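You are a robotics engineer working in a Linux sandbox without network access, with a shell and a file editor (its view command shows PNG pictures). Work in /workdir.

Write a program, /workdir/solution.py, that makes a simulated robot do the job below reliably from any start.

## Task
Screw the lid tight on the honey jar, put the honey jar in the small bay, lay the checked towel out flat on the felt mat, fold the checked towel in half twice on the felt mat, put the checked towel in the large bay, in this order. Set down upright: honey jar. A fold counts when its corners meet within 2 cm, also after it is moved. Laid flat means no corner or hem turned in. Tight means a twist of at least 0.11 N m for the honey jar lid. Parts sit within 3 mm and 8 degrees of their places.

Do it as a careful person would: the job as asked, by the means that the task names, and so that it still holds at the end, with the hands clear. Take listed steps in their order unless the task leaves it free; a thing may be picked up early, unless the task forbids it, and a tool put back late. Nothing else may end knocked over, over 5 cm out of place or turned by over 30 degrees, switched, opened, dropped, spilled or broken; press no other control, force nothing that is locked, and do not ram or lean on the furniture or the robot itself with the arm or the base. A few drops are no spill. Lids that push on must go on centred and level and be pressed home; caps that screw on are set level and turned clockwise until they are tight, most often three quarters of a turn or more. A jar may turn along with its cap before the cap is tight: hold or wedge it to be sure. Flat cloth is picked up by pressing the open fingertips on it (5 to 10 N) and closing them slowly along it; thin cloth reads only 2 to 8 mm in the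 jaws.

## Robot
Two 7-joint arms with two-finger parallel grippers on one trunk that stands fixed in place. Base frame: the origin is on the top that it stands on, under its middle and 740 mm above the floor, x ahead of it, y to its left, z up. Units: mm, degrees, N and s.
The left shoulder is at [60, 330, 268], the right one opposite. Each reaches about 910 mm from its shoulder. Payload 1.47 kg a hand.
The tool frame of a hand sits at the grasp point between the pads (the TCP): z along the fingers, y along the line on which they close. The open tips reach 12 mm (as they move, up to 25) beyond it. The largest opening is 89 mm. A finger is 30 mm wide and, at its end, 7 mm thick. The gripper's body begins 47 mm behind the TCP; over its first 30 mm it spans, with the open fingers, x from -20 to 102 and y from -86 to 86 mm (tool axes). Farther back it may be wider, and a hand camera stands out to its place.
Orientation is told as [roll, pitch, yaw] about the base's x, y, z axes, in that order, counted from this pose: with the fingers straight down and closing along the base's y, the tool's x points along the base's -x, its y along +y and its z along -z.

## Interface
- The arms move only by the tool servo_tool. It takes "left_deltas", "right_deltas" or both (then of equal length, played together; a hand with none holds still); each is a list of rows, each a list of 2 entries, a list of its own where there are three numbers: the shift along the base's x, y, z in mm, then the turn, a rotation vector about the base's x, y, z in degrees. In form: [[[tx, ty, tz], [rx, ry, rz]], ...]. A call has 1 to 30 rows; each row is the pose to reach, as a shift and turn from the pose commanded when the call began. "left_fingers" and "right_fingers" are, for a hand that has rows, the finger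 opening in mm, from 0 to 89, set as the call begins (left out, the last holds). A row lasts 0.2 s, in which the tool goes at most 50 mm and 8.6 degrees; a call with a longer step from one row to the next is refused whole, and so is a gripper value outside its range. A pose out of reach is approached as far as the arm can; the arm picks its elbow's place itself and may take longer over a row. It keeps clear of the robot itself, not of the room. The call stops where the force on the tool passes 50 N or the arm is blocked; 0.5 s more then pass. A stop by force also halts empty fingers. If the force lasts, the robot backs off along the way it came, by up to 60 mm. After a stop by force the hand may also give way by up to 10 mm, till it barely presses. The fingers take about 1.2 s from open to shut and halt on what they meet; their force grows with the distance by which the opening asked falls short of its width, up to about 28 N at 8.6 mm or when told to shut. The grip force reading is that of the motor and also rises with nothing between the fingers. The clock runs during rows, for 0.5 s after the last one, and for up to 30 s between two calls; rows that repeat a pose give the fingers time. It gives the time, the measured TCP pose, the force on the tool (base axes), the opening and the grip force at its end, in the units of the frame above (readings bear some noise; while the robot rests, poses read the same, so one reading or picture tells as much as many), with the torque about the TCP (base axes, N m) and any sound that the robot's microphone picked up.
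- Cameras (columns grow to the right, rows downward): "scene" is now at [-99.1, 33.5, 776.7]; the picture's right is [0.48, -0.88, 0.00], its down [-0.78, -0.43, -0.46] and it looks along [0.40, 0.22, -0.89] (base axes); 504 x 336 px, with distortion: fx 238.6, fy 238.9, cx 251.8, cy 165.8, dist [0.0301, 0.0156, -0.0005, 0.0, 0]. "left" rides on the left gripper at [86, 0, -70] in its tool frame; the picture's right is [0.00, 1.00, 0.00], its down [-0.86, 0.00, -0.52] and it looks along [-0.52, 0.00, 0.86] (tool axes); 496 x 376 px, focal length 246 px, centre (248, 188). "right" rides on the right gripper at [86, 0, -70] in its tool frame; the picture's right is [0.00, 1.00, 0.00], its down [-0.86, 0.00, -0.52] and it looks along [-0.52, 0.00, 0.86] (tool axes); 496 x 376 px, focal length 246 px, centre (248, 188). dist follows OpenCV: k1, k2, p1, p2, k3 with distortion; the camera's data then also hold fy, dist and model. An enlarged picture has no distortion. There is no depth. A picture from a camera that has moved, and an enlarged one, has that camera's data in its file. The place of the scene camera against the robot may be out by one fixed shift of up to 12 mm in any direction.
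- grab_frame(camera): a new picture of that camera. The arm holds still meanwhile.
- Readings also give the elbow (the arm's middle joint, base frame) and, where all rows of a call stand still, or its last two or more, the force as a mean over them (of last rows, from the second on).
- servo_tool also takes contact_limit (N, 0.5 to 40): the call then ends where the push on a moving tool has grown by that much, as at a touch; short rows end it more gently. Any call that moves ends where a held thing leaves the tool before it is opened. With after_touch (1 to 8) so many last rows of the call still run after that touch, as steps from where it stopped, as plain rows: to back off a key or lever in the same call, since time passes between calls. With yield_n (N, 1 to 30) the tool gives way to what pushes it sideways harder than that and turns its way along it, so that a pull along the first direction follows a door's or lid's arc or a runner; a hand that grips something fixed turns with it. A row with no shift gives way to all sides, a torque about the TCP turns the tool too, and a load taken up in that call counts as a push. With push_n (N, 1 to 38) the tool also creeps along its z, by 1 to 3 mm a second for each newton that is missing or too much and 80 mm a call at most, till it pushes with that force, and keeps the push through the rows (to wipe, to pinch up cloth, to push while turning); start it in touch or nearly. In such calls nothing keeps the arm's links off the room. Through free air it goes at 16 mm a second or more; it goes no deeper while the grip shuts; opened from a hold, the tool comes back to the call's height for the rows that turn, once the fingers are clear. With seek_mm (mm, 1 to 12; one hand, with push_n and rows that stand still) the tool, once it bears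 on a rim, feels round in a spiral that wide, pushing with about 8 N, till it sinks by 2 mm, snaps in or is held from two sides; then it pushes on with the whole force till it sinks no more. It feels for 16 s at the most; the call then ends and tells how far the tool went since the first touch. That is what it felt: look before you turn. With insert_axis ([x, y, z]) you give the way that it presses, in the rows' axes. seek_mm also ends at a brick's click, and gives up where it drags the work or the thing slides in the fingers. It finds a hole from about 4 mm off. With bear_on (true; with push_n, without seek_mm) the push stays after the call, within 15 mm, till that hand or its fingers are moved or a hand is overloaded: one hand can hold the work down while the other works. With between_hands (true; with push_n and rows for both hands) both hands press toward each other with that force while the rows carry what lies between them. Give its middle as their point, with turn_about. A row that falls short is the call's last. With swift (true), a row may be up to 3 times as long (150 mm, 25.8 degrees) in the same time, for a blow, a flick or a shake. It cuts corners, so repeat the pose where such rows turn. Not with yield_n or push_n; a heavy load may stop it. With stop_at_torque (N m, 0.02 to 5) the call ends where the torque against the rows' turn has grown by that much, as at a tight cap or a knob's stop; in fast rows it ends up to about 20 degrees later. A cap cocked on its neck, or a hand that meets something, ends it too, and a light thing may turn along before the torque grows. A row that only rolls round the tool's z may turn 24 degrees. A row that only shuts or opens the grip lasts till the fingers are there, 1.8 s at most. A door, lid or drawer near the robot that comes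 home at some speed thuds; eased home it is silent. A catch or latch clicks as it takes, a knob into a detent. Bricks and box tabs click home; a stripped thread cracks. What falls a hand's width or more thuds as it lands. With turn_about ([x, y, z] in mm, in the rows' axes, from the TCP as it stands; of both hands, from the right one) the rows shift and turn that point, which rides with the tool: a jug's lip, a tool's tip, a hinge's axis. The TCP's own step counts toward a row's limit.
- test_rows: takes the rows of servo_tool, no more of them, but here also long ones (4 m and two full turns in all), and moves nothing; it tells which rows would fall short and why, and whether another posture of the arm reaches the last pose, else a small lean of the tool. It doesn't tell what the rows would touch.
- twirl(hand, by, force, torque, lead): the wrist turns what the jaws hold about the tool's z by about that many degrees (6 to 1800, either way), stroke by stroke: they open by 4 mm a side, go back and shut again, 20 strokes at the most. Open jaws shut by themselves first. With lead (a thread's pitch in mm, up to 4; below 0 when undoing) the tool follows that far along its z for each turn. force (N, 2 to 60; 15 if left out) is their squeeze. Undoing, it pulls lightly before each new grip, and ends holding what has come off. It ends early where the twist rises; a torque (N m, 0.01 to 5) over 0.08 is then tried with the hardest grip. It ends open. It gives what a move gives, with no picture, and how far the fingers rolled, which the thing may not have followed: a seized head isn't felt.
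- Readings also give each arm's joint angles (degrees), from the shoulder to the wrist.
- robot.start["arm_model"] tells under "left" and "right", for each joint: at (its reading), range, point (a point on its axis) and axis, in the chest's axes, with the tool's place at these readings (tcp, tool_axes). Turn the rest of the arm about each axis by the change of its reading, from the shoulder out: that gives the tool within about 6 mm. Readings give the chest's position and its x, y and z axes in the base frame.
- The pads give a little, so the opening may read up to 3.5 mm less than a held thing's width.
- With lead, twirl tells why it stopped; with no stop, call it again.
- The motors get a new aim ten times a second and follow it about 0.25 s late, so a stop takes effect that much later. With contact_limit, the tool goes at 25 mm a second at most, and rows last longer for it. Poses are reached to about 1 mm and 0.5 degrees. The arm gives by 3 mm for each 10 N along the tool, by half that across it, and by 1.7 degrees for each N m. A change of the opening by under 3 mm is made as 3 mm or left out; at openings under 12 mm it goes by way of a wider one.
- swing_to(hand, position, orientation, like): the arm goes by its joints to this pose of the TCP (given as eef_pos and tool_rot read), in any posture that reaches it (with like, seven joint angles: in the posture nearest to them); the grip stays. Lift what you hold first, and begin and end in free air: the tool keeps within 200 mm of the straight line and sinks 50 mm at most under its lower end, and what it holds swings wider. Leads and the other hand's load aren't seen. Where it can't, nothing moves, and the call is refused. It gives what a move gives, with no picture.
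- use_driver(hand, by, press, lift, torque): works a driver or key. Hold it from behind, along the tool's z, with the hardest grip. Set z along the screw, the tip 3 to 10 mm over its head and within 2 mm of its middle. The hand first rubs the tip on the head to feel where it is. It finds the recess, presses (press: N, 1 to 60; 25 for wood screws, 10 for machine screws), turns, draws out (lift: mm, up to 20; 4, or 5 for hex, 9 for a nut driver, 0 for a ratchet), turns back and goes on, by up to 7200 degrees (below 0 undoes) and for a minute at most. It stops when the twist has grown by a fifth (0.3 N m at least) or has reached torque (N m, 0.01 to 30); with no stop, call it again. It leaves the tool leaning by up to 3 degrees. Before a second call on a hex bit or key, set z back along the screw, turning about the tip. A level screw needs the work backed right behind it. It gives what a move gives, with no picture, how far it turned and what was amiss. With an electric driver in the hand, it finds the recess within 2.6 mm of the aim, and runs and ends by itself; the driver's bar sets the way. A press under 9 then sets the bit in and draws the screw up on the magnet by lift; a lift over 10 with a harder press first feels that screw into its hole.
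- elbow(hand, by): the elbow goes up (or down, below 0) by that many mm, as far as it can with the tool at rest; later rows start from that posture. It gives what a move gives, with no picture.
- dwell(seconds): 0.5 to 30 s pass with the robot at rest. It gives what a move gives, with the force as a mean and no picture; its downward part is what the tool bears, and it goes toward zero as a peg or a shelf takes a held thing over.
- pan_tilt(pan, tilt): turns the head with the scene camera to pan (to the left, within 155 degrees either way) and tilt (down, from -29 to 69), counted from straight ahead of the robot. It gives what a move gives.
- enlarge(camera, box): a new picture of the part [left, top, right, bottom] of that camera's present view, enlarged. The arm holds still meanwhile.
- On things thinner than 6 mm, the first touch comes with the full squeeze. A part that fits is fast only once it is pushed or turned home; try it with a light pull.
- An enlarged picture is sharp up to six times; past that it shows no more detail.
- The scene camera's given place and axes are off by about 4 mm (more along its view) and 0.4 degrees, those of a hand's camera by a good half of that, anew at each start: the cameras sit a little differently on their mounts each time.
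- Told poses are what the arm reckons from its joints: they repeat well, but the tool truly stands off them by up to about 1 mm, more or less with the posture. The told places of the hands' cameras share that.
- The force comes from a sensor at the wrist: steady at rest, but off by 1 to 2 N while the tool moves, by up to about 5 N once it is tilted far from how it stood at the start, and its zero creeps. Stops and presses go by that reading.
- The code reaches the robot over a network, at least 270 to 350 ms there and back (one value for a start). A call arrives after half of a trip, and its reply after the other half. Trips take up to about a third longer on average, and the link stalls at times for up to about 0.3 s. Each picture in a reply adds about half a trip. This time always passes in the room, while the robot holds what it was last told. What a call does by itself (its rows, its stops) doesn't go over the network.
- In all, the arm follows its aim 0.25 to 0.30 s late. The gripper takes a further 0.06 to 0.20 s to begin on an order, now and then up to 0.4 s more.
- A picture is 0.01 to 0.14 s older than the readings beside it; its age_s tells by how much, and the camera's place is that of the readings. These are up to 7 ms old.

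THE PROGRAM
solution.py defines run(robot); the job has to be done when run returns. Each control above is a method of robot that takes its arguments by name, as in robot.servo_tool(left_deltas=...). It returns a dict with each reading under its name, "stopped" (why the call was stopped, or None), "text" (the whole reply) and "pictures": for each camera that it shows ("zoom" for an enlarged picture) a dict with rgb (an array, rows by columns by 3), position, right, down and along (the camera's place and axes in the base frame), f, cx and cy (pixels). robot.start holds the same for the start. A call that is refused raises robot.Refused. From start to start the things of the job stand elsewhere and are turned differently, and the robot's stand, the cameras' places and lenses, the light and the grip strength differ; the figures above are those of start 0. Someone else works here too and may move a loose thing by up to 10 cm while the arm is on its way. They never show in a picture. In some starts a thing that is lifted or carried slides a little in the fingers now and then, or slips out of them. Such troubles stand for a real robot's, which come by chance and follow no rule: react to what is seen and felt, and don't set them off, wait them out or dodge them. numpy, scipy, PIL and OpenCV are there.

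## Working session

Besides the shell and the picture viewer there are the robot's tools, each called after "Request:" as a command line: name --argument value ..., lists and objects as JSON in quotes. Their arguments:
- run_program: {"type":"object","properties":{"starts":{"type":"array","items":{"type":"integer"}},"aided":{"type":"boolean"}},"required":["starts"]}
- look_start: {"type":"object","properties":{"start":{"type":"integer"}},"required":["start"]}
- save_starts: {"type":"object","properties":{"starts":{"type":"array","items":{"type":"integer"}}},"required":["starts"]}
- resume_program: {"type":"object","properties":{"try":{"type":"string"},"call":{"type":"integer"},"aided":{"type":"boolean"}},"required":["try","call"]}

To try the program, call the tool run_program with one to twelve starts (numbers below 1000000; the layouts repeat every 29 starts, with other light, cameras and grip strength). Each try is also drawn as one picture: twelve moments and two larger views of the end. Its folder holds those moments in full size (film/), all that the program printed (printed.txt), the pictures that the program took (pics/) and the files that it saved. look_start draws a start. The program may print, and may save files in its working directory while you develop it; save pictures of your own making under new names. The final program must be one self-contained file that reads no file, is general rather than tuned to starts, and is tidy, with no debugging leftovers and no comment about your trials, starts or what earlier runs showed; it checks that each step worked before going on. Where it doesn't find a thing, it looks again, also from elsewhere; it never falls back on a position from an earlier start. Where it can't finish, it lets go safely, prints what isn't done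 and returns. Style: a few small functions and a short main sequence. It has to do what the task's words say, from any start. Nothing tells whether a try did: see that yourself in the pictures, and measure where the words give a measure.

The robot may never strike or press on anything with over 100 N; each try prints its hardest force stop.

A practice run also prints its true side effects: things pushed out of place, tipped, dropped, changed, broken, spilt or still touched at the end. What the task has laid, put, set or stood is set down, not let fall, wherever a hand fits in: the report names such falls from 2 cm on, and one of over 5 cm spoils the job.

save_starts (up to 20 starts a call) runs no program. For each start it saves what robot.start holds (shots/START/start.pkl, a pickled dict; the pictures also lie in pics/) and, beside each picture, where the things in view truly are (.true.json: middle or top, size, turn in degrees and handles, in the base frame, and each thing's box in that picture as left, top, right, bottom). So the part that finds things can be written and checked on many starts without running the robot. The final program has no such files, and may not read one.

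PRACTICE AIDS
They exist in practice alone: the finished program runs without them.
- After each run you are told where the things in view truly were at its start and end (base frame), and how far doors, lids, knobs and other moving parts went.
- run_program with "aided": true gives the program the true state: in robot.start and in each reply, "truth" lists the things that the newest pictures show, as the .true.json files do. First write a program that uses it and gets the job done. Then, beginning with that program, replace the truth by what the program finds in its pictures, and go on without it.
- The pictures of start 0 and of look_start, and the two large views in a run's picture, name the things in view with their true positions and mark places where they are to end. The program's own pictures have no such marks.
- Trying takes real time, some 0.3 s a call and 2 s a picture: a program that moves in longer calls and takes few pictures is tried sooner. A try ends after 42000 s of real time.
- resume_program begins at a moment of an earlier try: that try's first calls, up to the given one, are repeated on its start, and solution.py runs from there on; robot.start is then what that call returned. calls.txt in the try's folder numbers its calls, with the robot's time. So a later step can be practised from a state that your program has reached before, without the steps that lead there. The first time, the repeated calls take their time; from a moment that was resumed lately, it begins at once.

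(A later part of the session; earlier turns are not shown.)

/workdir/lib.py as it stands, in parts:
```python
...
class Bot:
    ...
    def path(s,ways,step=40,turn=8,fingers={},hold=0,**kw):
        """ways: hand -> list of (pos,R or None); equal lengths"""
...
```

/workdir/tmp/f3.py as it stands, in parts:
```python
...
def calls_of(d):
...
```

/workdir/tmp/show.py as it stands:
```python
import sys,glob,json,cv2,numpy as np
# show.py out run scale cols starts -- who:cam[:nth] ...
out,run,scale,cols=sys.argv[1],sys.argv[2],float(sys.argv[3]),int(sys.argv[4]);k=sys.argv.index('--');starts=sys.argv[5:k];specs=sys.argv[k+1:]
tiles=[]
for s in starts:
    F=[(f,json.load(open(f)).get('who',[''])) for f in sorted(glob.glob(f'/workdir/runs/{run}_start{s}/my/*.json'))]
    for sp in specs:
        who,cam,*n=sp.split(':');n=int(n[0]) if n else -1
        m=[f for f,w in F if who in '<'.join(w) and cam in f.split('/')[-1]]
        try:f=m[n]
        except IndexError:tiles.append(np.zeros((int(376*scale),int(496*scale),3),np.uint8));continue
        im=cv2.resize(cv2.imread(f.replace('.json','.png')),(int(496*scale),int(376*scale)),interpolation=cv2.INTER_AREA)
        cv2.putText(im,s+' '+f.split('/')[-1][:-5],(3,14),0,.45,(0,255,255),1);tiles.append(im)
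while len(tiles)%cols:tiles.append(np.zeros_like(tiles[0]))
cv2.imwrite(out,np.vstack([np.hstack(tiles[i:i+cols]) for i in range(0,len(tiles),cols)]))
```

View /workdir/tmp/a.png

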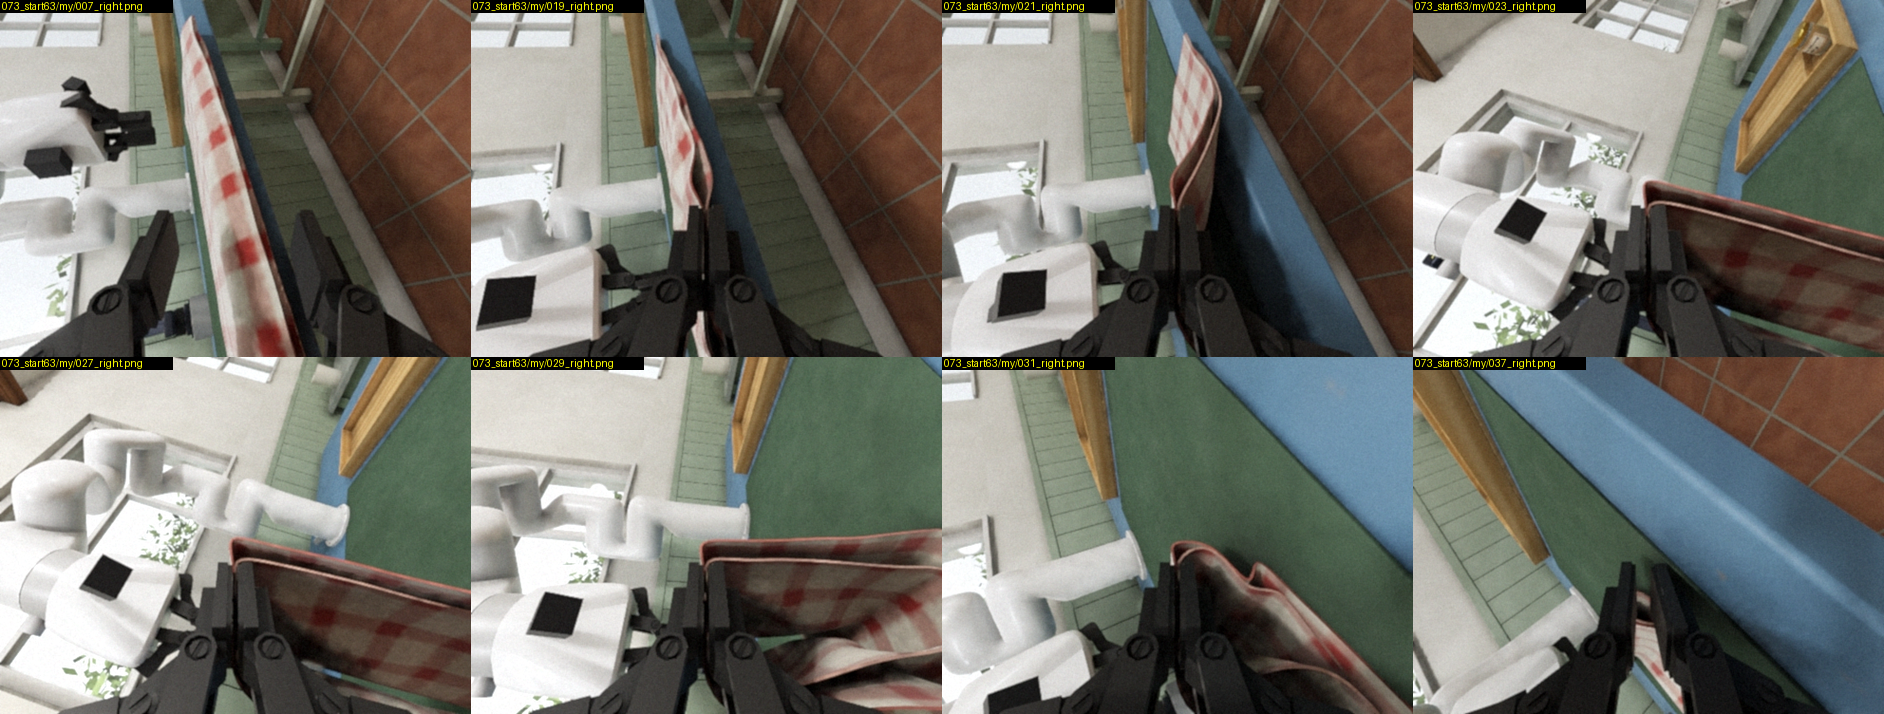

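```bash
cd /workdir && cat > tmp/f5.py <<'E'
import sys,glob,os,numpy as np,itertools;sys.path.insert(0,'/workdir/tmp')
from f3 import calls_of
run=sys.argv[1];only=sys.argv[2:]
spread=lambda C:max(np.linalg.norm(a-b) for a,b in itertools.combinations(C,2))
for d in sorted(glob.glob(f'/workdir/runs/{run}_start*')):
    if only and d.split('start')[-1] not in only:continue
    calls=calls_of(d)
    I=[k for k,c in enumerate(calls) if 'release<fold_lengthwise' in c['h']]
    J=[k for k,c in enumerate(calls) if any(n.startswith('side') for n in c['notes']) and I and k>I[0] and 'see_side' in c['h'] and any(n.startswith('packet on') for x in calls[k-9:k] for n in x['notes'])]
    for j in J:
        i=max(k for k in I if k<j)
        C0=calls[i]['C'];order=sorted(range(4),key=lambda k:(-(C0[k,1]>C0[:,1].mean()).astype(int),-C0[k,2]))
        print('==',d.split('start')[-1]);last=None
        for c in calls[j:j+45]:
            X=c['C'][order]
            if last is None or np.abs(X-last).max()>3 or c['notes']:print(c['h'].split()[0],c['h'].split()[4][:9],str(X.tolist()).replace(' ',''),'S=%.0f'%spread(X),'top',c['top'],str(c['w']).replace(' ','').replace("'",''),*[n[:12] for n in c['notes']]);last=X
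            if any(n.startswith(('packet in','fold_and')) for n in c['notes']):break
E
python3 tmp/f5.py 071 58 80 67 65 60 59; python3 tmp/show.py tmp/a.png 071 0.75 5 58 80 67 59 -- clamp_packet:left:-2 clamp_packet:left:-1 lay_in_bay:left:-3 lay_in_bay:left:-2 see_bay:left
```

```text
== 58
#220 look<see_ [[487,27,3],[475,17,6],[488,18,12],[488,17,4]] S=16 top 32 {} side [array(
#227 nip<pinch [[485,27,4],[473,17,8],[477,23,13],[478,22,8]] S=16 top 40 {r:(8.2,[319,212,34])}
#229 clamp_pac [[485,31,4],[474,23,8],[477,34,13],[478,31,8]] S=14 top 88 {r:(3.5,[320,197,93])}
#232 clamp_pac [[485,31,4],[474,24,8],[478,49,15],[478,34,7]] S=26 top 88 {l:(69.8,[404,184,50])}
#240 clamp_pac [[485,31,4],[474,24,8],[477,48,16],[478,34,8]] S=25 top 64 {} clamp 5.1
#241 carry<cla [[480,104,124],[479,101,120],[466,68,147],[482,101,137]] S=45 top 338 {l:(5.1,[414,85,314])}
#242 lay_in_ba [[36,714,109],[39,720,105],[70,706,132],[40,725,122]] S=43 top 323 {l:(5.1,[47,652,300])}
#245 lay_in_ba [[143,719,9],[143,717,7],[185,708,7],[160,716,7]] S=43 top 68 {l:(5.1,[302,651,46])}
#252 look<see_ [[143,718,9],[143,716,7],[185,708,7],[160,715,7]] S=43 top 53 {} packet in th The job is d
== 59
#205 look<see_ [[463,-46,5],[477,-57,4],[482,-63,8],[465,-61,4]] S=26 top 27 {} side [array(
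#212 nip<pinch [[462,-46,6],[476,-57,5],[477,-60,16],[460,-58,6]] S=23 top 30 {r:(3.8,[326,138,34])}
#214 clamp_pac [[463,-42,6],[476,-53,4],[477,-56,15],[460,-55,7]] S=22 top 86 {r:(3.5,[328,124,93])}
#217 clamp_pac [[463,-40,6],[476,-52,4],[478,-51,16],[460,-53,7]] S=21 top 86 {l:(70.1,[409,113,50])}
#225 clamp_pac [[463,-40,6],[476,-53,4],[478,-53,15],[459,-54,6]] S=22 top 66 {} clamp 3.5
#226 carry<cla [[479,46,124],[479,39,113],[470,14,114],[467,28,110]] S=35 top 341 {l:(3.5,[419,14,315])}
#227 lay_in_ba [[32,615,107],[40,612,96],[63,600,98],[48,597,93]] S=36 top 325 {l:(3.5,[47,551,299])}
#228 lay_in_ba [[28,615,108],[35,612,97],[59,601,98],[45,597,93]] S=35 top 325 {}
#230 lay_in_ba [[146,620,17],[139,619,7],[149,619,7],[137,591,11]] S=31 top 72 {l:(3.5,[302,550,46])}
#237 look<see_ [[147,619,16],[139,619,7],[149,619,7],[138,591,11]] S=30 top 30 {} packet in th The job is d
== 60
#270 look<see_ [[482,-55,4],[475,-56,5],[475,-65,9],[469,-67,6]] S=18 top 26 {} side [array(
#277 nip<pinch [[481,-54,4],[474,-56,5],[463,-63,12],[460,-66,7]] S=24 top 32 {r:(4.0,[319,144,33])}
#279 clamp_pac [[481,-46,4],[474,-48,5],[464,-55,12],[460,-59,7]] S=25 top 86 {r:(3.6,[320,130,93])}
#290 clamp_pac [[481,-45,4],[474,-47,5],[463,-55,12],[460,-58,7]] S=25 top 68 {} clamp 3.6
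#291 carry<cla [[484,33,123],[475,27,121],[461,10,116],[460,18,111]] S=33 top 342 {l:(3.6,[408,13,314])}
#292 lay_in_ba [[44,626,110],[47,616,107],[61,599,102],[56,600,97]] S=33 top 328 {l:(3.6,[49,546,300])}
#295 lay_in_ba [[141,622,15],[145,618,13],[149,609,7],[137,600,10]] S=23 top 74 {l:(4.0,[303,548,46])}
#302 look<see_ [[143,623,15],[144,618,12],[149,609,7],[137,600,10]] S=24 top 26 {} packet in th The job is d
== 65
#210 look<see_ [[478,-51,4],[475,-55,5],[492,-61,12],[492,-63,1]] S=19 top 29 {} side [array(
#217 nip<pinch [[472,-46,4],[469,-48,5],[482,-53,14],[483,-57,4]] S=17 top 35 {r:(7.0,[318,137,34])}
#218 rise<nip [[469,-40,4],[465,-43,5],[478,-47,14],[479,-52,4]] S=17 top 44 {r:(4.8,[317,138,44])}
#219 clamp_pac [[468,-30,4],[464,-33,5],[477,-36,14],[479,-41,4]] S=17 top 92 {r:(4.8,[318,125,94])}
#230 clamp_pac [[468,-30,4],[464,-33,5],[477,-37,13],[479,-42,4]] S=18 top 70 {} clamp 4.1
#231 carry<cla [[468,11,131],[470,8,131],[473,-8,132],[477,-1,122]] S=20 top 348 {l:(4.1,[414,15,314])}
#232 lay_in_ba [[51,604,116],[54,605,115],[73,605,115],[64,610,105]] S=22 top 332 {l:(4.1,[47,551,299])}
#234 lay_in_ba [[48,604,117],[51,604,116],[69,605,115],[60,611,106]] S=21 top 333 {}
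#235 lay_in_ba [[153,614,11],[159,614,10],[167,612,7],[151,619,7]] S=17 top 79 {l:(5.2,[302,549,46])}
#242 look<see_ [[153,613,11],[159,613,9],[168,611,7],[151,618,7]] S=18 top 43 {} packet in th The job is d
== 67
#232 look<see_ [[466,-2,4],[462,-3,5],[481,-4,7],[474,-11,4]] S=19 top 29 {} side [array(
#239 nip<pinch [[466,-2,4],[461,-3,5],[471,-1,9],[464,-7,6]] S=11 top 30 {r:(12.8,[314,197,32])}
#241 clamp_pac [[467,6,4],[462,4,5],[472,8,9],[465,1,6]] S=11 top 85 {r:(12.5,[314,182,91])}
#244 clamp_pac [[467,7,4],[462,5,5],[471,12,9],[465,5,6]] S=12 top 86 {l:(70.5,[400,171,50])}
#252 clamp_pac [[467,7,4],[462,5,5],[471,10,9],[465,4,6]] S=11 top 65 {} clamp 4.1
#253 carry<cla [[468,82,114],[456,78,111],[459,62,116],[453,65,109]] S=23 top 340 {l:(3.5,[404,72,315])}
#254 lay_in_ba [[91,664,100],[95,651,97],[112,653,101],[108,645,94]] S=26 top 325 {l:(3.5,[95,600,300])}
#255 lay_in_ba [[87,664,100],[89,651,97],[106,653,101],[103,645,93]] S=26 top 325 {}
#257 lay_in_ba [[178,661,15],[180,658,13],[188,662,7],[179,655,9]] S=13 top 70 {l:(3.5,[349,601,44])}
#264 look<see_ [[179,661,15],[180,658,13],[188,662,7],[179,655,9]] S=12 top 29 {} packet in th The job is d
== 80
#212 look<see_ [[467,22,4],[458,20,5],[476,14,9],[477,11,5]] S=21 top 34 {} side [array(
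#219 nip<pinch [[466,22,4],[455,21,6],[464,17,12],[465,14,8]] S=12 top 36 {r:(3.4,[311,210,32])}
#221 clamp_pac [[466,28,4],[456,26,6],[465,23,11],[466,20,8]] S=12 top 96 {r:(3.4,[312,197,92])}
#232 clamp_pac [[466,28,4],[456,26,6],[465,21,11],[466,19,8]] S=12 top 61 {} clamp 4.6
#233 carry<cla [[451,114,114],[440,108,112],[456,96,116],[457,107,110]] S=20 top 325 {l:(4.6,[411,92,316])}
#234 lay_in_ba [[79,743,98],[84,733,96],[96,744,99],[85,747,94]] S=17 top 304 {l:(4.6,[96,698,299])}
#237 lay_in_ba [[184,749,9],[184,744,8],[220,757,7],[193,768,7]] S=38 top 58 {l:(4.2,[350,699,46])}
#244 look<see_ [[183,749,9],[184,744,8],[219,757,7],[193,768,7]] S=37 top 49 {} packet in th The job is d
```

View /workdir/tmp/a.png

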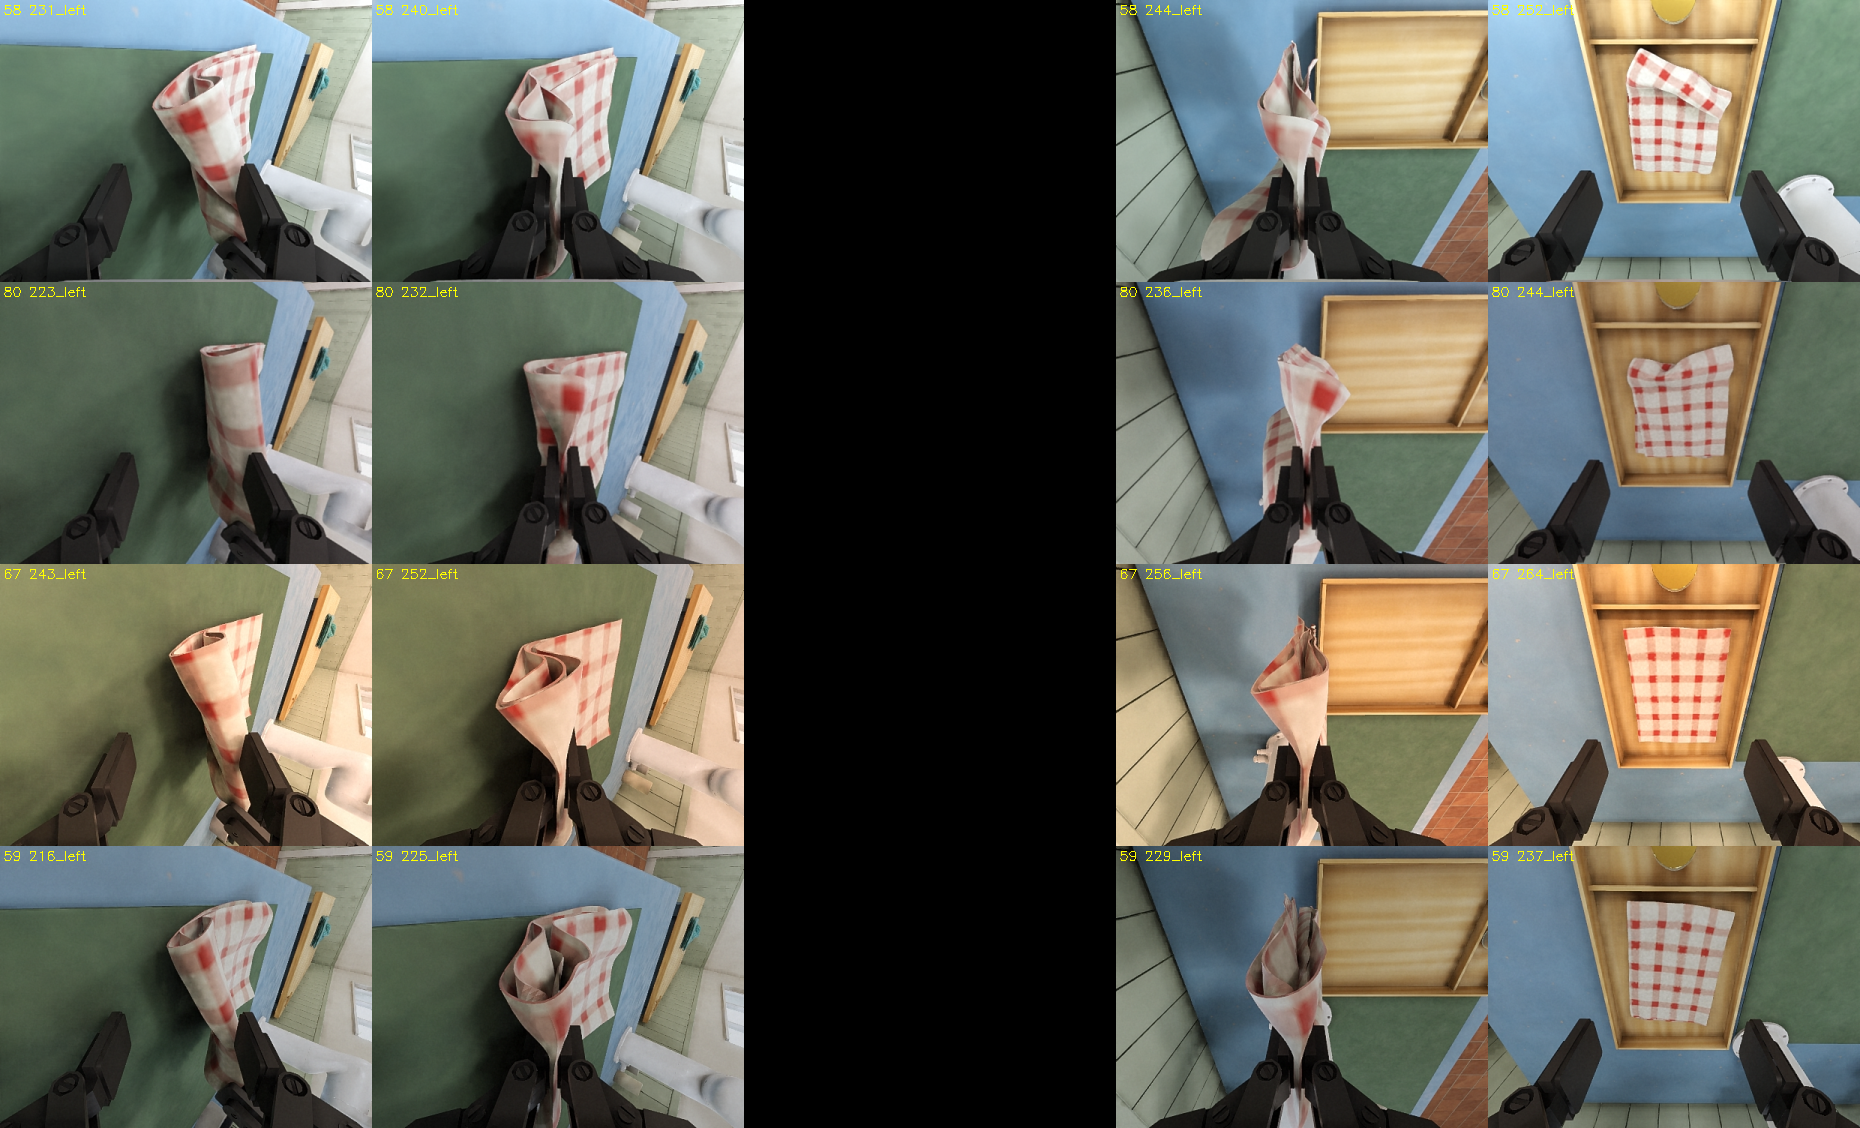

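```bash
cd /workdir && wc -l src/*.py && cat src/g_fold.py
```

```text
  237 src/a_motion.py
  258 src/b_vision.py
   67 src/c_moves.py
  198 src/d_jar.py
  175 src/e_cloth.py
  193 src/f_towel.py
  184 src/g_fold.py
   57 src/h_main.py
 1369 total
# ---------------------------------------------------------------- folding and stowing the towel

PACKET_SIZE = np.divide(TOWEL_SIZE, 2)
STRIP_DEPTH, STRIP_MIDDLE, JUT = 147, 15, 23
INNER_CORNER = np.array([-FINGER_HALF_WIDTH, 0, FINGER_REACH])
CLAMP_OPENING, CLAMP_ASIDE = 70, 15


def see_side(rig, hand, table, near, outward, height, yaw, level=MAT_TOP):
    """The middle of the towel's side that faces outward, the way it truly faces, and the outline."""
    outline = find_towel(look(rig, hand, near, height, yaw), table, near, 1.3 * height + 40, level)
    if outline is None:
        raise Trouble("the towel was not where it had been")
    ends = [outline[np.argmax(outline @ (0.6 * outward + way * across(outward)))] for way in (1, -1)]
    middle, outward = sum(ends) / 2, across(unit(ends[1] - ends[0]))
    close = outline[(np.abs((outline - middle) @ across(outward)) < 25) & ((outline - middle) @ outward > -45)]
    if not len(close):
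        raise Trouble("the towel's side is not straight")
    print("side", ends)
    return middle + outward * np.median((close - middle) @ outward), outward, outline


def check_packet(outline, place):
    if outline is None:
        raise Trouble(f"the folded towel is not seen {place}")
    box = Box(outline)
    print("packet", place, box.centre, box.size, area(outline) / box.size.prod())
    if not box.measures(np.add(PACKET_SIZE, 11), VARIANT.get("slack", 19)):
        raise Trouble(f"the towel is not folded evenly {place}")
    return box


def fold_lengthwise(rig, table, corners):
    """Lift the towel by the middles of its short sides, so that the halves hang together, and lay it down again.

    Its hems then jut over the table's edge. Tell where the middle of the crease lies.
    """
    near = [table.brink, STRIP_MIDDLE]
    table.brink = find_brink(look(rig, "left", np.subtract(near, [100, 0]), CLEAR_HEIGHT, 180), near)
    print("brink", table.brink)
    for hand in HANDS:
        middle, yaw = (corners[1, SIDE[hand]] + corners[-1, SIDE[hand]]) / 2, 180 + 90 * SIDE[hand]
        middle, outward, _ = see_side(rig, hand, table, middle, SIDE[hand] * LEFTWARD, 160, yaw)
        if not pinch(rig, hand, pinching(hand, middle - PAD_INSET * outward, across(outward), yaw)):
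            raise Trouble("the towel's side could not be pinched")
    span = hang_between(rig, [*between_tips(rig)[:2], 180], span_of(rig) + 8) - 3
    crease = table.brink + VARIANT.get("jut", JUT) - STRIP_DEPTH
    carry_edge(rig, [[table.brink + 20, STRIP_MIDDLE, z] for z in (180, 50)], span)
    carry_edge(rig, [[crease + 70, STRIP_MIDDLE, 30], [crease, STRIP_MIDDLE, MAT_TOP + 5]], span, step=25)
    middle = between_tips(rig)[:2]
    release(rig, HANDS, 24)
    return middle


def edgewise(point, roll=0):
    """The pose of the right hand that points to the left and a little inward, with its fingers' inner corner here."""
    inward = VARIANT.get("psi", 28)
    pose = swivel(np.array([0, 0, 0, *(75 * direction(inward)), 180 + inward]), 0, 0, [roll, 0, 0])
    return placed(pose) + np.append(point - tool_axes(pose) @ INNER_CORNER, [0, 0, 0])


def clamp_hems(rig, table, y):
    """Take the jutting hems flat between the right pads."""
    above = reach("right", [table.brink - 30, y - 30, 170], 200)
    rig.go("right", placed(rig.pose("right"), z=CLEAR_HEIGHT), above, fingers=60)
    rig.go("right", edgewise([table.brink + 28, y - 15, 80]), edgewise([table.brink + 28, y - 15, 0]))
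    rig.go("right", edgewise([table.brink + 3, y, 0]), contact_limit=3, may_stop=True)
    rig.picture("right")
    rig.grip(["right"], 0)
    rig.pinched["right"] = INNER_CORNER
    print("hems", rig.width("right"))
    if rig.width("right") < 1.3:
        raise Trouble("the towel's hems could not be gripped")


def pinch_crease(rig, table, middle):
    """Pinch the middle of the crease with the left hand, and draw the cloth between the hands taut."""
    outline = find_towel(look(rig, "left", middle - [10, 0], 170, 180), table, middle, 130, MAT_TOP + 2)
    crease = [] if outline is None else outline[np.abs(outline[:, 1] - middle[1]) < 25, 0]
    print("crease", middle, min(crease, default=0))
    if abs(min(crease, default=0) - middle[0]) > 30:
        raise Trouble("the first fold does not lie as it was laid")
    spots = [[min(crease) + VARIANT.get("over", 8) + more, middle[1]] for more in (0, 4, 8)]
    if not any(pinch(rig, "left", pinching("left", spot, LEFTWARD, 180), VARIANT.get("wide", 56)) for spot in spots):
        raise Trouble("the towel's crease could not be pinched")
    rig.go("left", rig.pose("left") - [VARIANT.get("taut", 12), 0, 0, 0, 0, 0], contact_limit=1.5, may_stop=True)


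def fold_across(rig, table, middle):
    """Lift the strip by its middle and lay it down doubled on the mat, with the new crease to the left."""
    bias, lag, hang, last = (VARIANT.get(*item) for item in (("bias", -1), ("lag", 10), ("hang", 30), ("last", -30)))
    clamp_hems(rig, table, middle[1] + bias)
    pinch_crease(rig, table, middle)
    depth = table.brink + 3 - tips(rig, "left")[0]

    def carry_fold(*stages, **options):
        ways = {"right": [edgewise([x, y, z], roll) for x, y, z, roll, _ in stages], "left": []}
        for x, y, z, _, slope in stages:
            point = [x - depth, y - bias * np.sin(np.radians(slope)) - lag * direction(slope)[0], max(z - lag * direction(slope)[1], 18)]
            pose = holding("left", point, 180, TIP_MIDDLE, LEFTWARD)
            ways["left"].append(swivel(pose, point, point, [VARIANT.get("slant", 15) * min(slope / 20 - 1, 0), 0, 0]))
        rig.move(ways, **options)
        check_pinches(rig)

    start, x, end = table.brink + 3, min(table.mat.centre[0] + 185, 450), min(table.mat.centre[1] + 35, 220)
    carry_fold((start, middle[1] + bias, 60, 0, 90), (start - 10, middle[1], 245, hang, 90), step=25, turn=6)
    carry_fold((x, end - 290, 240, hang, 90), step=30, rest=5)
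    rig.overview()
    rolls = np.interp([0.25, 0.7], [0, 1], [hang, last])
    carry_fold((x, end - 195, 145, rolls[0], 60), (x, end - 90, 52, rolls[1], 20), (x, end, VARIANT.get("low", 15), last, 0), step=18, turn=6)
    rig.overview()
    slip_off(rig, "right", 14, [45, 0, 0], 15)
    rig.picture("right")
    slip_off(rig, "left", shift=[8, 15, 70])
    rig.go("right", rig.pose("right") + [0, -40, 90, 0, 0, 0], reach("right", [420, -200, 200], 200))
    return check_packet(see_towel(rig, table), "on the mat")


def pinch_from_near(rig, low, opening=PINCH_OPENING):
    """Pinch with the right hand, which comes in from the robot's side, past the left one."""
    if np.linalg.norm(low[:3] - rig.pose("right")[:3]) > 100:
        travel(rig, "right", low + [-60, -120, 120, 0, 0, 0])
        rig.go("right", low + [-25, 0, 75, 0, 0, 0], fingers=opening)
    return pinch(rig, "right", low, opening)


def scooping(xy, outward, z):
    """The slanted pose, open toward the cloth, in which the lower finger ends at this place and height."""
    pose = np.array([0, 0, 0, *(52 * across(outward)), 90 + heading(outward)])
    axes = tool_axes(pose)
    finger = [0, np.sign(axes[:2, 1] @ outward) * (CLAMP_OPENING / 2 + 7), FINGER_REACH - 7]
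    return pose + np.append([*xy, z] - axes @ finger, [0, 0, 0])


def pinch_crease_end(rig, corner, outward):
    """Pinch the packet's corner where all its layers join."""
    inward = across(outward) * -1
    for opening in (36, 46, 56):
        low = leaning(corner + 9 * inward - (opening / 2 - 8) * outward, -inward, 22, 360 + heading(inward))
        if pinch_from_near(rig, low, opening):
            return
    raise Trouble("the folded towel's corner could not be pinched")


def clamp_packet(rig, table, packet):
    """Take all four layers flat between the left pads, while the right hand raises the crease by one end."""
    crease, outward, outline = see_side(rig, "left", table, packet.centre + 90 * LEFTWARD, LEFTWARD, 170, 180, 9)
    spot = crease - CLAMP_ASIDE * across(outward)
    rig.go("left", scooping(spot + 70 * outward, outward, 90), fingers=CLAMP_OPENING)
    pinch_crease_end(rig, tip_of(outline, 0.8 * outward + across(outward))[0], outward)
    pinched = rig.pose("right")
    rig.go("right", pinched + [*(-VARIANT.get("raise", 50) / 4 * outward), VARIANT.get("raise", 50), 0, 0, 0], step=20)
    check_pinches(rig)
    rig.go("left", scooping(spot + 30 * outward, outward, MAT_TOP + 10))
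    rig.picture("left")
    rig.go("left", *(scooping(spot - inset * outward, outward, MAT_TOP + 3) for inset in (-15, VARIANT.get("depth", 32))), step=12)
    rig.go("right", placed(pinched, z=pinched[2] + 5), step=15)
    slip_off(rig, "right")
    rig.go("right", rig.pose("right") + [-30, -150, 50, 0, 0, 0])
    park(rig, "right")
    rig.grip(["left"], 0)
    rig.picture("left")
    rig.pinched["left"] = TIP_MIDDLE
    print("clamp", rig.width("left"))
    if rig.width("left") < 2:
        raise Trouble("the folded towel could not be gripped")
    start = tips(rig, "left")[:2]
    carry(rig, {"left": [[*(start - inset * outward), z] for inset, z in ((10, 90), (60, 190), (80, 290))]}, step=30)


def lay_in_bay(rig, tray):
    """Lay the hanging towel in the large bay, drawing it over the near wall, which keeps its layers together."""
    wall, turn = -TRAY_SIZE[0] / 2, VARIANT.get("turn", 90)
    path = [[*tray.at(wall + ahead, CLAMP_ASIDE * turn / 90), z]
            for ahead, z in ((-30, 275), (-30, 220), (10, 208), (70, 168), (170, 72), (224, 20))]
    yaw = 180 + turn + heading(tray.axes[0])
    rig.swing("left", holding("left", path[0], yaw, TIP_MIDDLE))
    rig.call("dwell", seconds=1.5)
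    rig.picture("left")
    rig.go("left", *(holding("left", point, yaw, TIP_MIDDLE) for point in path[1:]), step=20)
    check_pinches(rig)
    rig.picture("left")
    slip_off(rig, "left")
    check_packet(see_bay(rig, tray), "in the large bay")
```

```bash
cd /workdir && cat src/h_main.py && cat tmp/batch.py && cat tmp/batch.json && cat dev.py
```

```text
# ---------------------------------------------------------------- the job

LAST_TRY_BY = 1500


def put_jar_back(rig, hand):
    withdraw(rig, hand)
    start, here = rig.taken[hand], rig.pose(hand)
    rig.go(hand, placed(here, z=165), placed(start, [400, (here[1] + start[1]) / 2], 165), placed(start, z=165))
    set_down(rig, hand, "jar", start)


def let_go(rig):
    """Put down whatever the hands hold, and raise them."""
    with suppress(Trouble):
        for hand in [hand for hand in rig.taken if holds_jar(rig, hand)]:
            put_jar_back(rig, hand)
        put_towel_back(rig)
    rig.pinched.clear()
    for hand in HANDS:
        with suppress(Trouble):
            open_up(rig, hand)


def keep_trying(rig, tries, step, *args):
    """Do a step; after trouble let go and begin it anew."""
    for left in reversed(range(tries)):
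        try:
            return step(rig, *args)
        except Trouble as trouble:
            print(f"{step.__name__}: {trouble}")
            let_go(rig)
            if not left or rig.state["time"] > LAST_TRY_BY:
                raise


def fold_and_stow(rig, table):
    middle = fold_lengthwise(rig, table, spread(rig, table))
    packet = fold_across(rig, table, middle)
    table.tray = locate_tray(rig, table.tray.centre)
    clamp_packet(rig, table, packet)
    lay_in_bay(rig, table.tray)


def run(robot):
    rig = Rig(robot)
    to_do = ["screwing the lid tight", "putting the jar in the small bay", "folding the towel and putting it in the large bay"]
    try:
        table = keep_trying(rig, 2, survey)
        jar = keep_trying(rig, 5, close_jar, table)
        to_do.pop(0)
        keep_trying(rig, 3, stow_jar, table, jar)
        to_do.pop(0)
        keep_trying(rig, 5, fold_and_stow, table)
        print("The job is done.")
    except Trouble:
        print("Not done:", "; ".join(to_do))
import sys,os,traceback,time;sys.path.insert(0,'/workdir');sys.path.insert(0,'/workdir/tmp')
import dev, numpy as np, json
def run(robot):
    cfg=json.load(open('/workdir/tmp/batch.json'))
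    M=dev.load();spy=dev.Spy(robot,limit=cfg['minutes']*60)
    M.print=lambda *a:(print(*a) if str(a[0]).startswith(('TROUBLE','The job','Not done')) else None,spy.log('>>>',*a))
    M.VARIANT.update(cfg['variants'].get(os.getcwd().split('start')[-1],{}));M.print('VARIANT',M.VARIANT)
    try:M.run(spy)
    except dev.Late:M.print('TROUBLE late')
{"minutes": 68, "variants": {"78": {"slack": 45}, "56": {"slack": 45}, "58": {"hang": 15, "last": -45, "bias": 5, "slack": 45}, "59": {"hang": 45, "last": -22, "bias": -3, "low": 17, "slack": 45}, "60": {"lag": 2, "slack": 45}, "61": {"slack": 45}, "62": {"hang": 15, "last": -45, "bias": 5, "slack": 45}, "63": {"hang": 45, "last": -22, "bias": -3, "low": 17, "slack": 45}, "67": {"lag": 2, "slack": 45}, "74": {"slack": 45}, "80": {"lag": 18, "slack": 45}, "65": {"jut": 27, "bias": -2, "slack": 45}}}"""development harness: builds the program from src/ and logs every call"""
import sys, glob, time, json, numpy as np, cv2, os
np.set_printoptions(precision=1,suppress=True,linewidth=200)
def build(files=None):
    files=files or sorted(glob.glob('/workdir/src/*.py'))
    return '\n\n'.join(open(f).read().strip('\n')+'\n' for f in files)
def load():
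    import types
    src=build();open('built.py','w').write(src)
    m=types.ModuleType('built');exec(compile(src,os.path.abspath('built.py'),'exec'),m.__dict__);return m
class Late(Exception):pass
class Spy:
    def __init__(s,robot,limit=1e9):
        s.limit=limit
        s.r=robot;s.start=robot.start;s.Refused=robot.Refused;s.f=open('log.txt','w');s.n=0;s.t0=time.time();s.truth={};s.last={}
        s.note(robot.start);s.s=dict(robot.start)
    def note(s,o):
        for t in o.get('truth',[]): s.truth[t['name']]=t
    def log(s,*a): print(*a,file=s.f,flush=True)
    def __getattr__(s,name):
        def f(**k):
            s.n+=1
            if time.time()-s.t0>s.limit:raise Late()
            fr=sys._getframe(1);who=[]
            while fr and len(who)<2:
                if fr.f_code.co_name not in('call','move','go','grip','swing','picture','f','<lambda>'):who.append(fr.f_code.co_name)
                fr=fr.f_back
            try:o=getattr(s.r,name)(**k)
            except s.Refused as e:
                s.log(s.n,name,who,'REFUSED',e,{a:b for a,b in k.items() if 'deltas' not in a});raise
            s.note(o);s.s.update(o)
            hs=[h for h in('left','right') if h+'_deltas' in k or k.get('hand')==h]
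            opt=' '.join(f'{a}={b}' for a,b in k.items() if a not in('left_deltas','right_deltas','position','orientation','like','hand'))
            s.log(f"#{s.n} t={s.s.get('time',0):.1f} r={time.time()-s.t0:.0f} {name} {'<'.join(who)} {opt}")
            if name!='test_rows':
              for h in hs:
                g=lambda n:np.array(o[h+'_'+n])
                s.log(f"      {h[0]} {g('eef_pos')} {g('tool_rot').round().astype(int)} F{g('force')} T{o[h+'_ft_torque']} w={o[h+'_gripper_width']}/{o[h+'_grasp_force']} el{g('elbow').round().astype(int)} j7={int(g('joint angles')[6])}")
            for l in o['text'].split('\n'):
                if not l.startswith(('time','left_','right_','chest','head pan','taken','left joints','right joints','stops so')) and 'f, cx' not in l and 'changed by as much' not in l: s.log('      !',l)
            for n,t in s.truth.items():
                if n=='checked towel': d=f"{np.array(t['own_corners']).astype(int).tolist()} open={t['lies_open']} top={t['top_z']:.0f}"
                else: d=f"{np.array(t.get('centre',t.get('top'))).astype(int).tolist()} yaw={t['yaw']:.0f} tilt={t.get('tilt')}"
                if s.last.get(n)!=d and n!='candle': s.log('      *',n,d)
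                s.last[n]=d
            for c,p in o.get('pictures',{}).items():
                os.makedirs('my',exist_ok=True)
                cv2.imwrite(f'my/{s.n:03d}_{c}.png',p['rgb'][...,::-1])
                json.dump({**{a:(b.tolist() if hasattr(b,'tolist') else b) for a,b in p.items() if a!='rgb'},'truth':s.truth,'who':who,'state':{a:b for a,b in s.s.items() if a.startswith(('left_','right_'))}},open(f'my/{s.n:03d}_{c}.json','w'))
            return o
        return f
```

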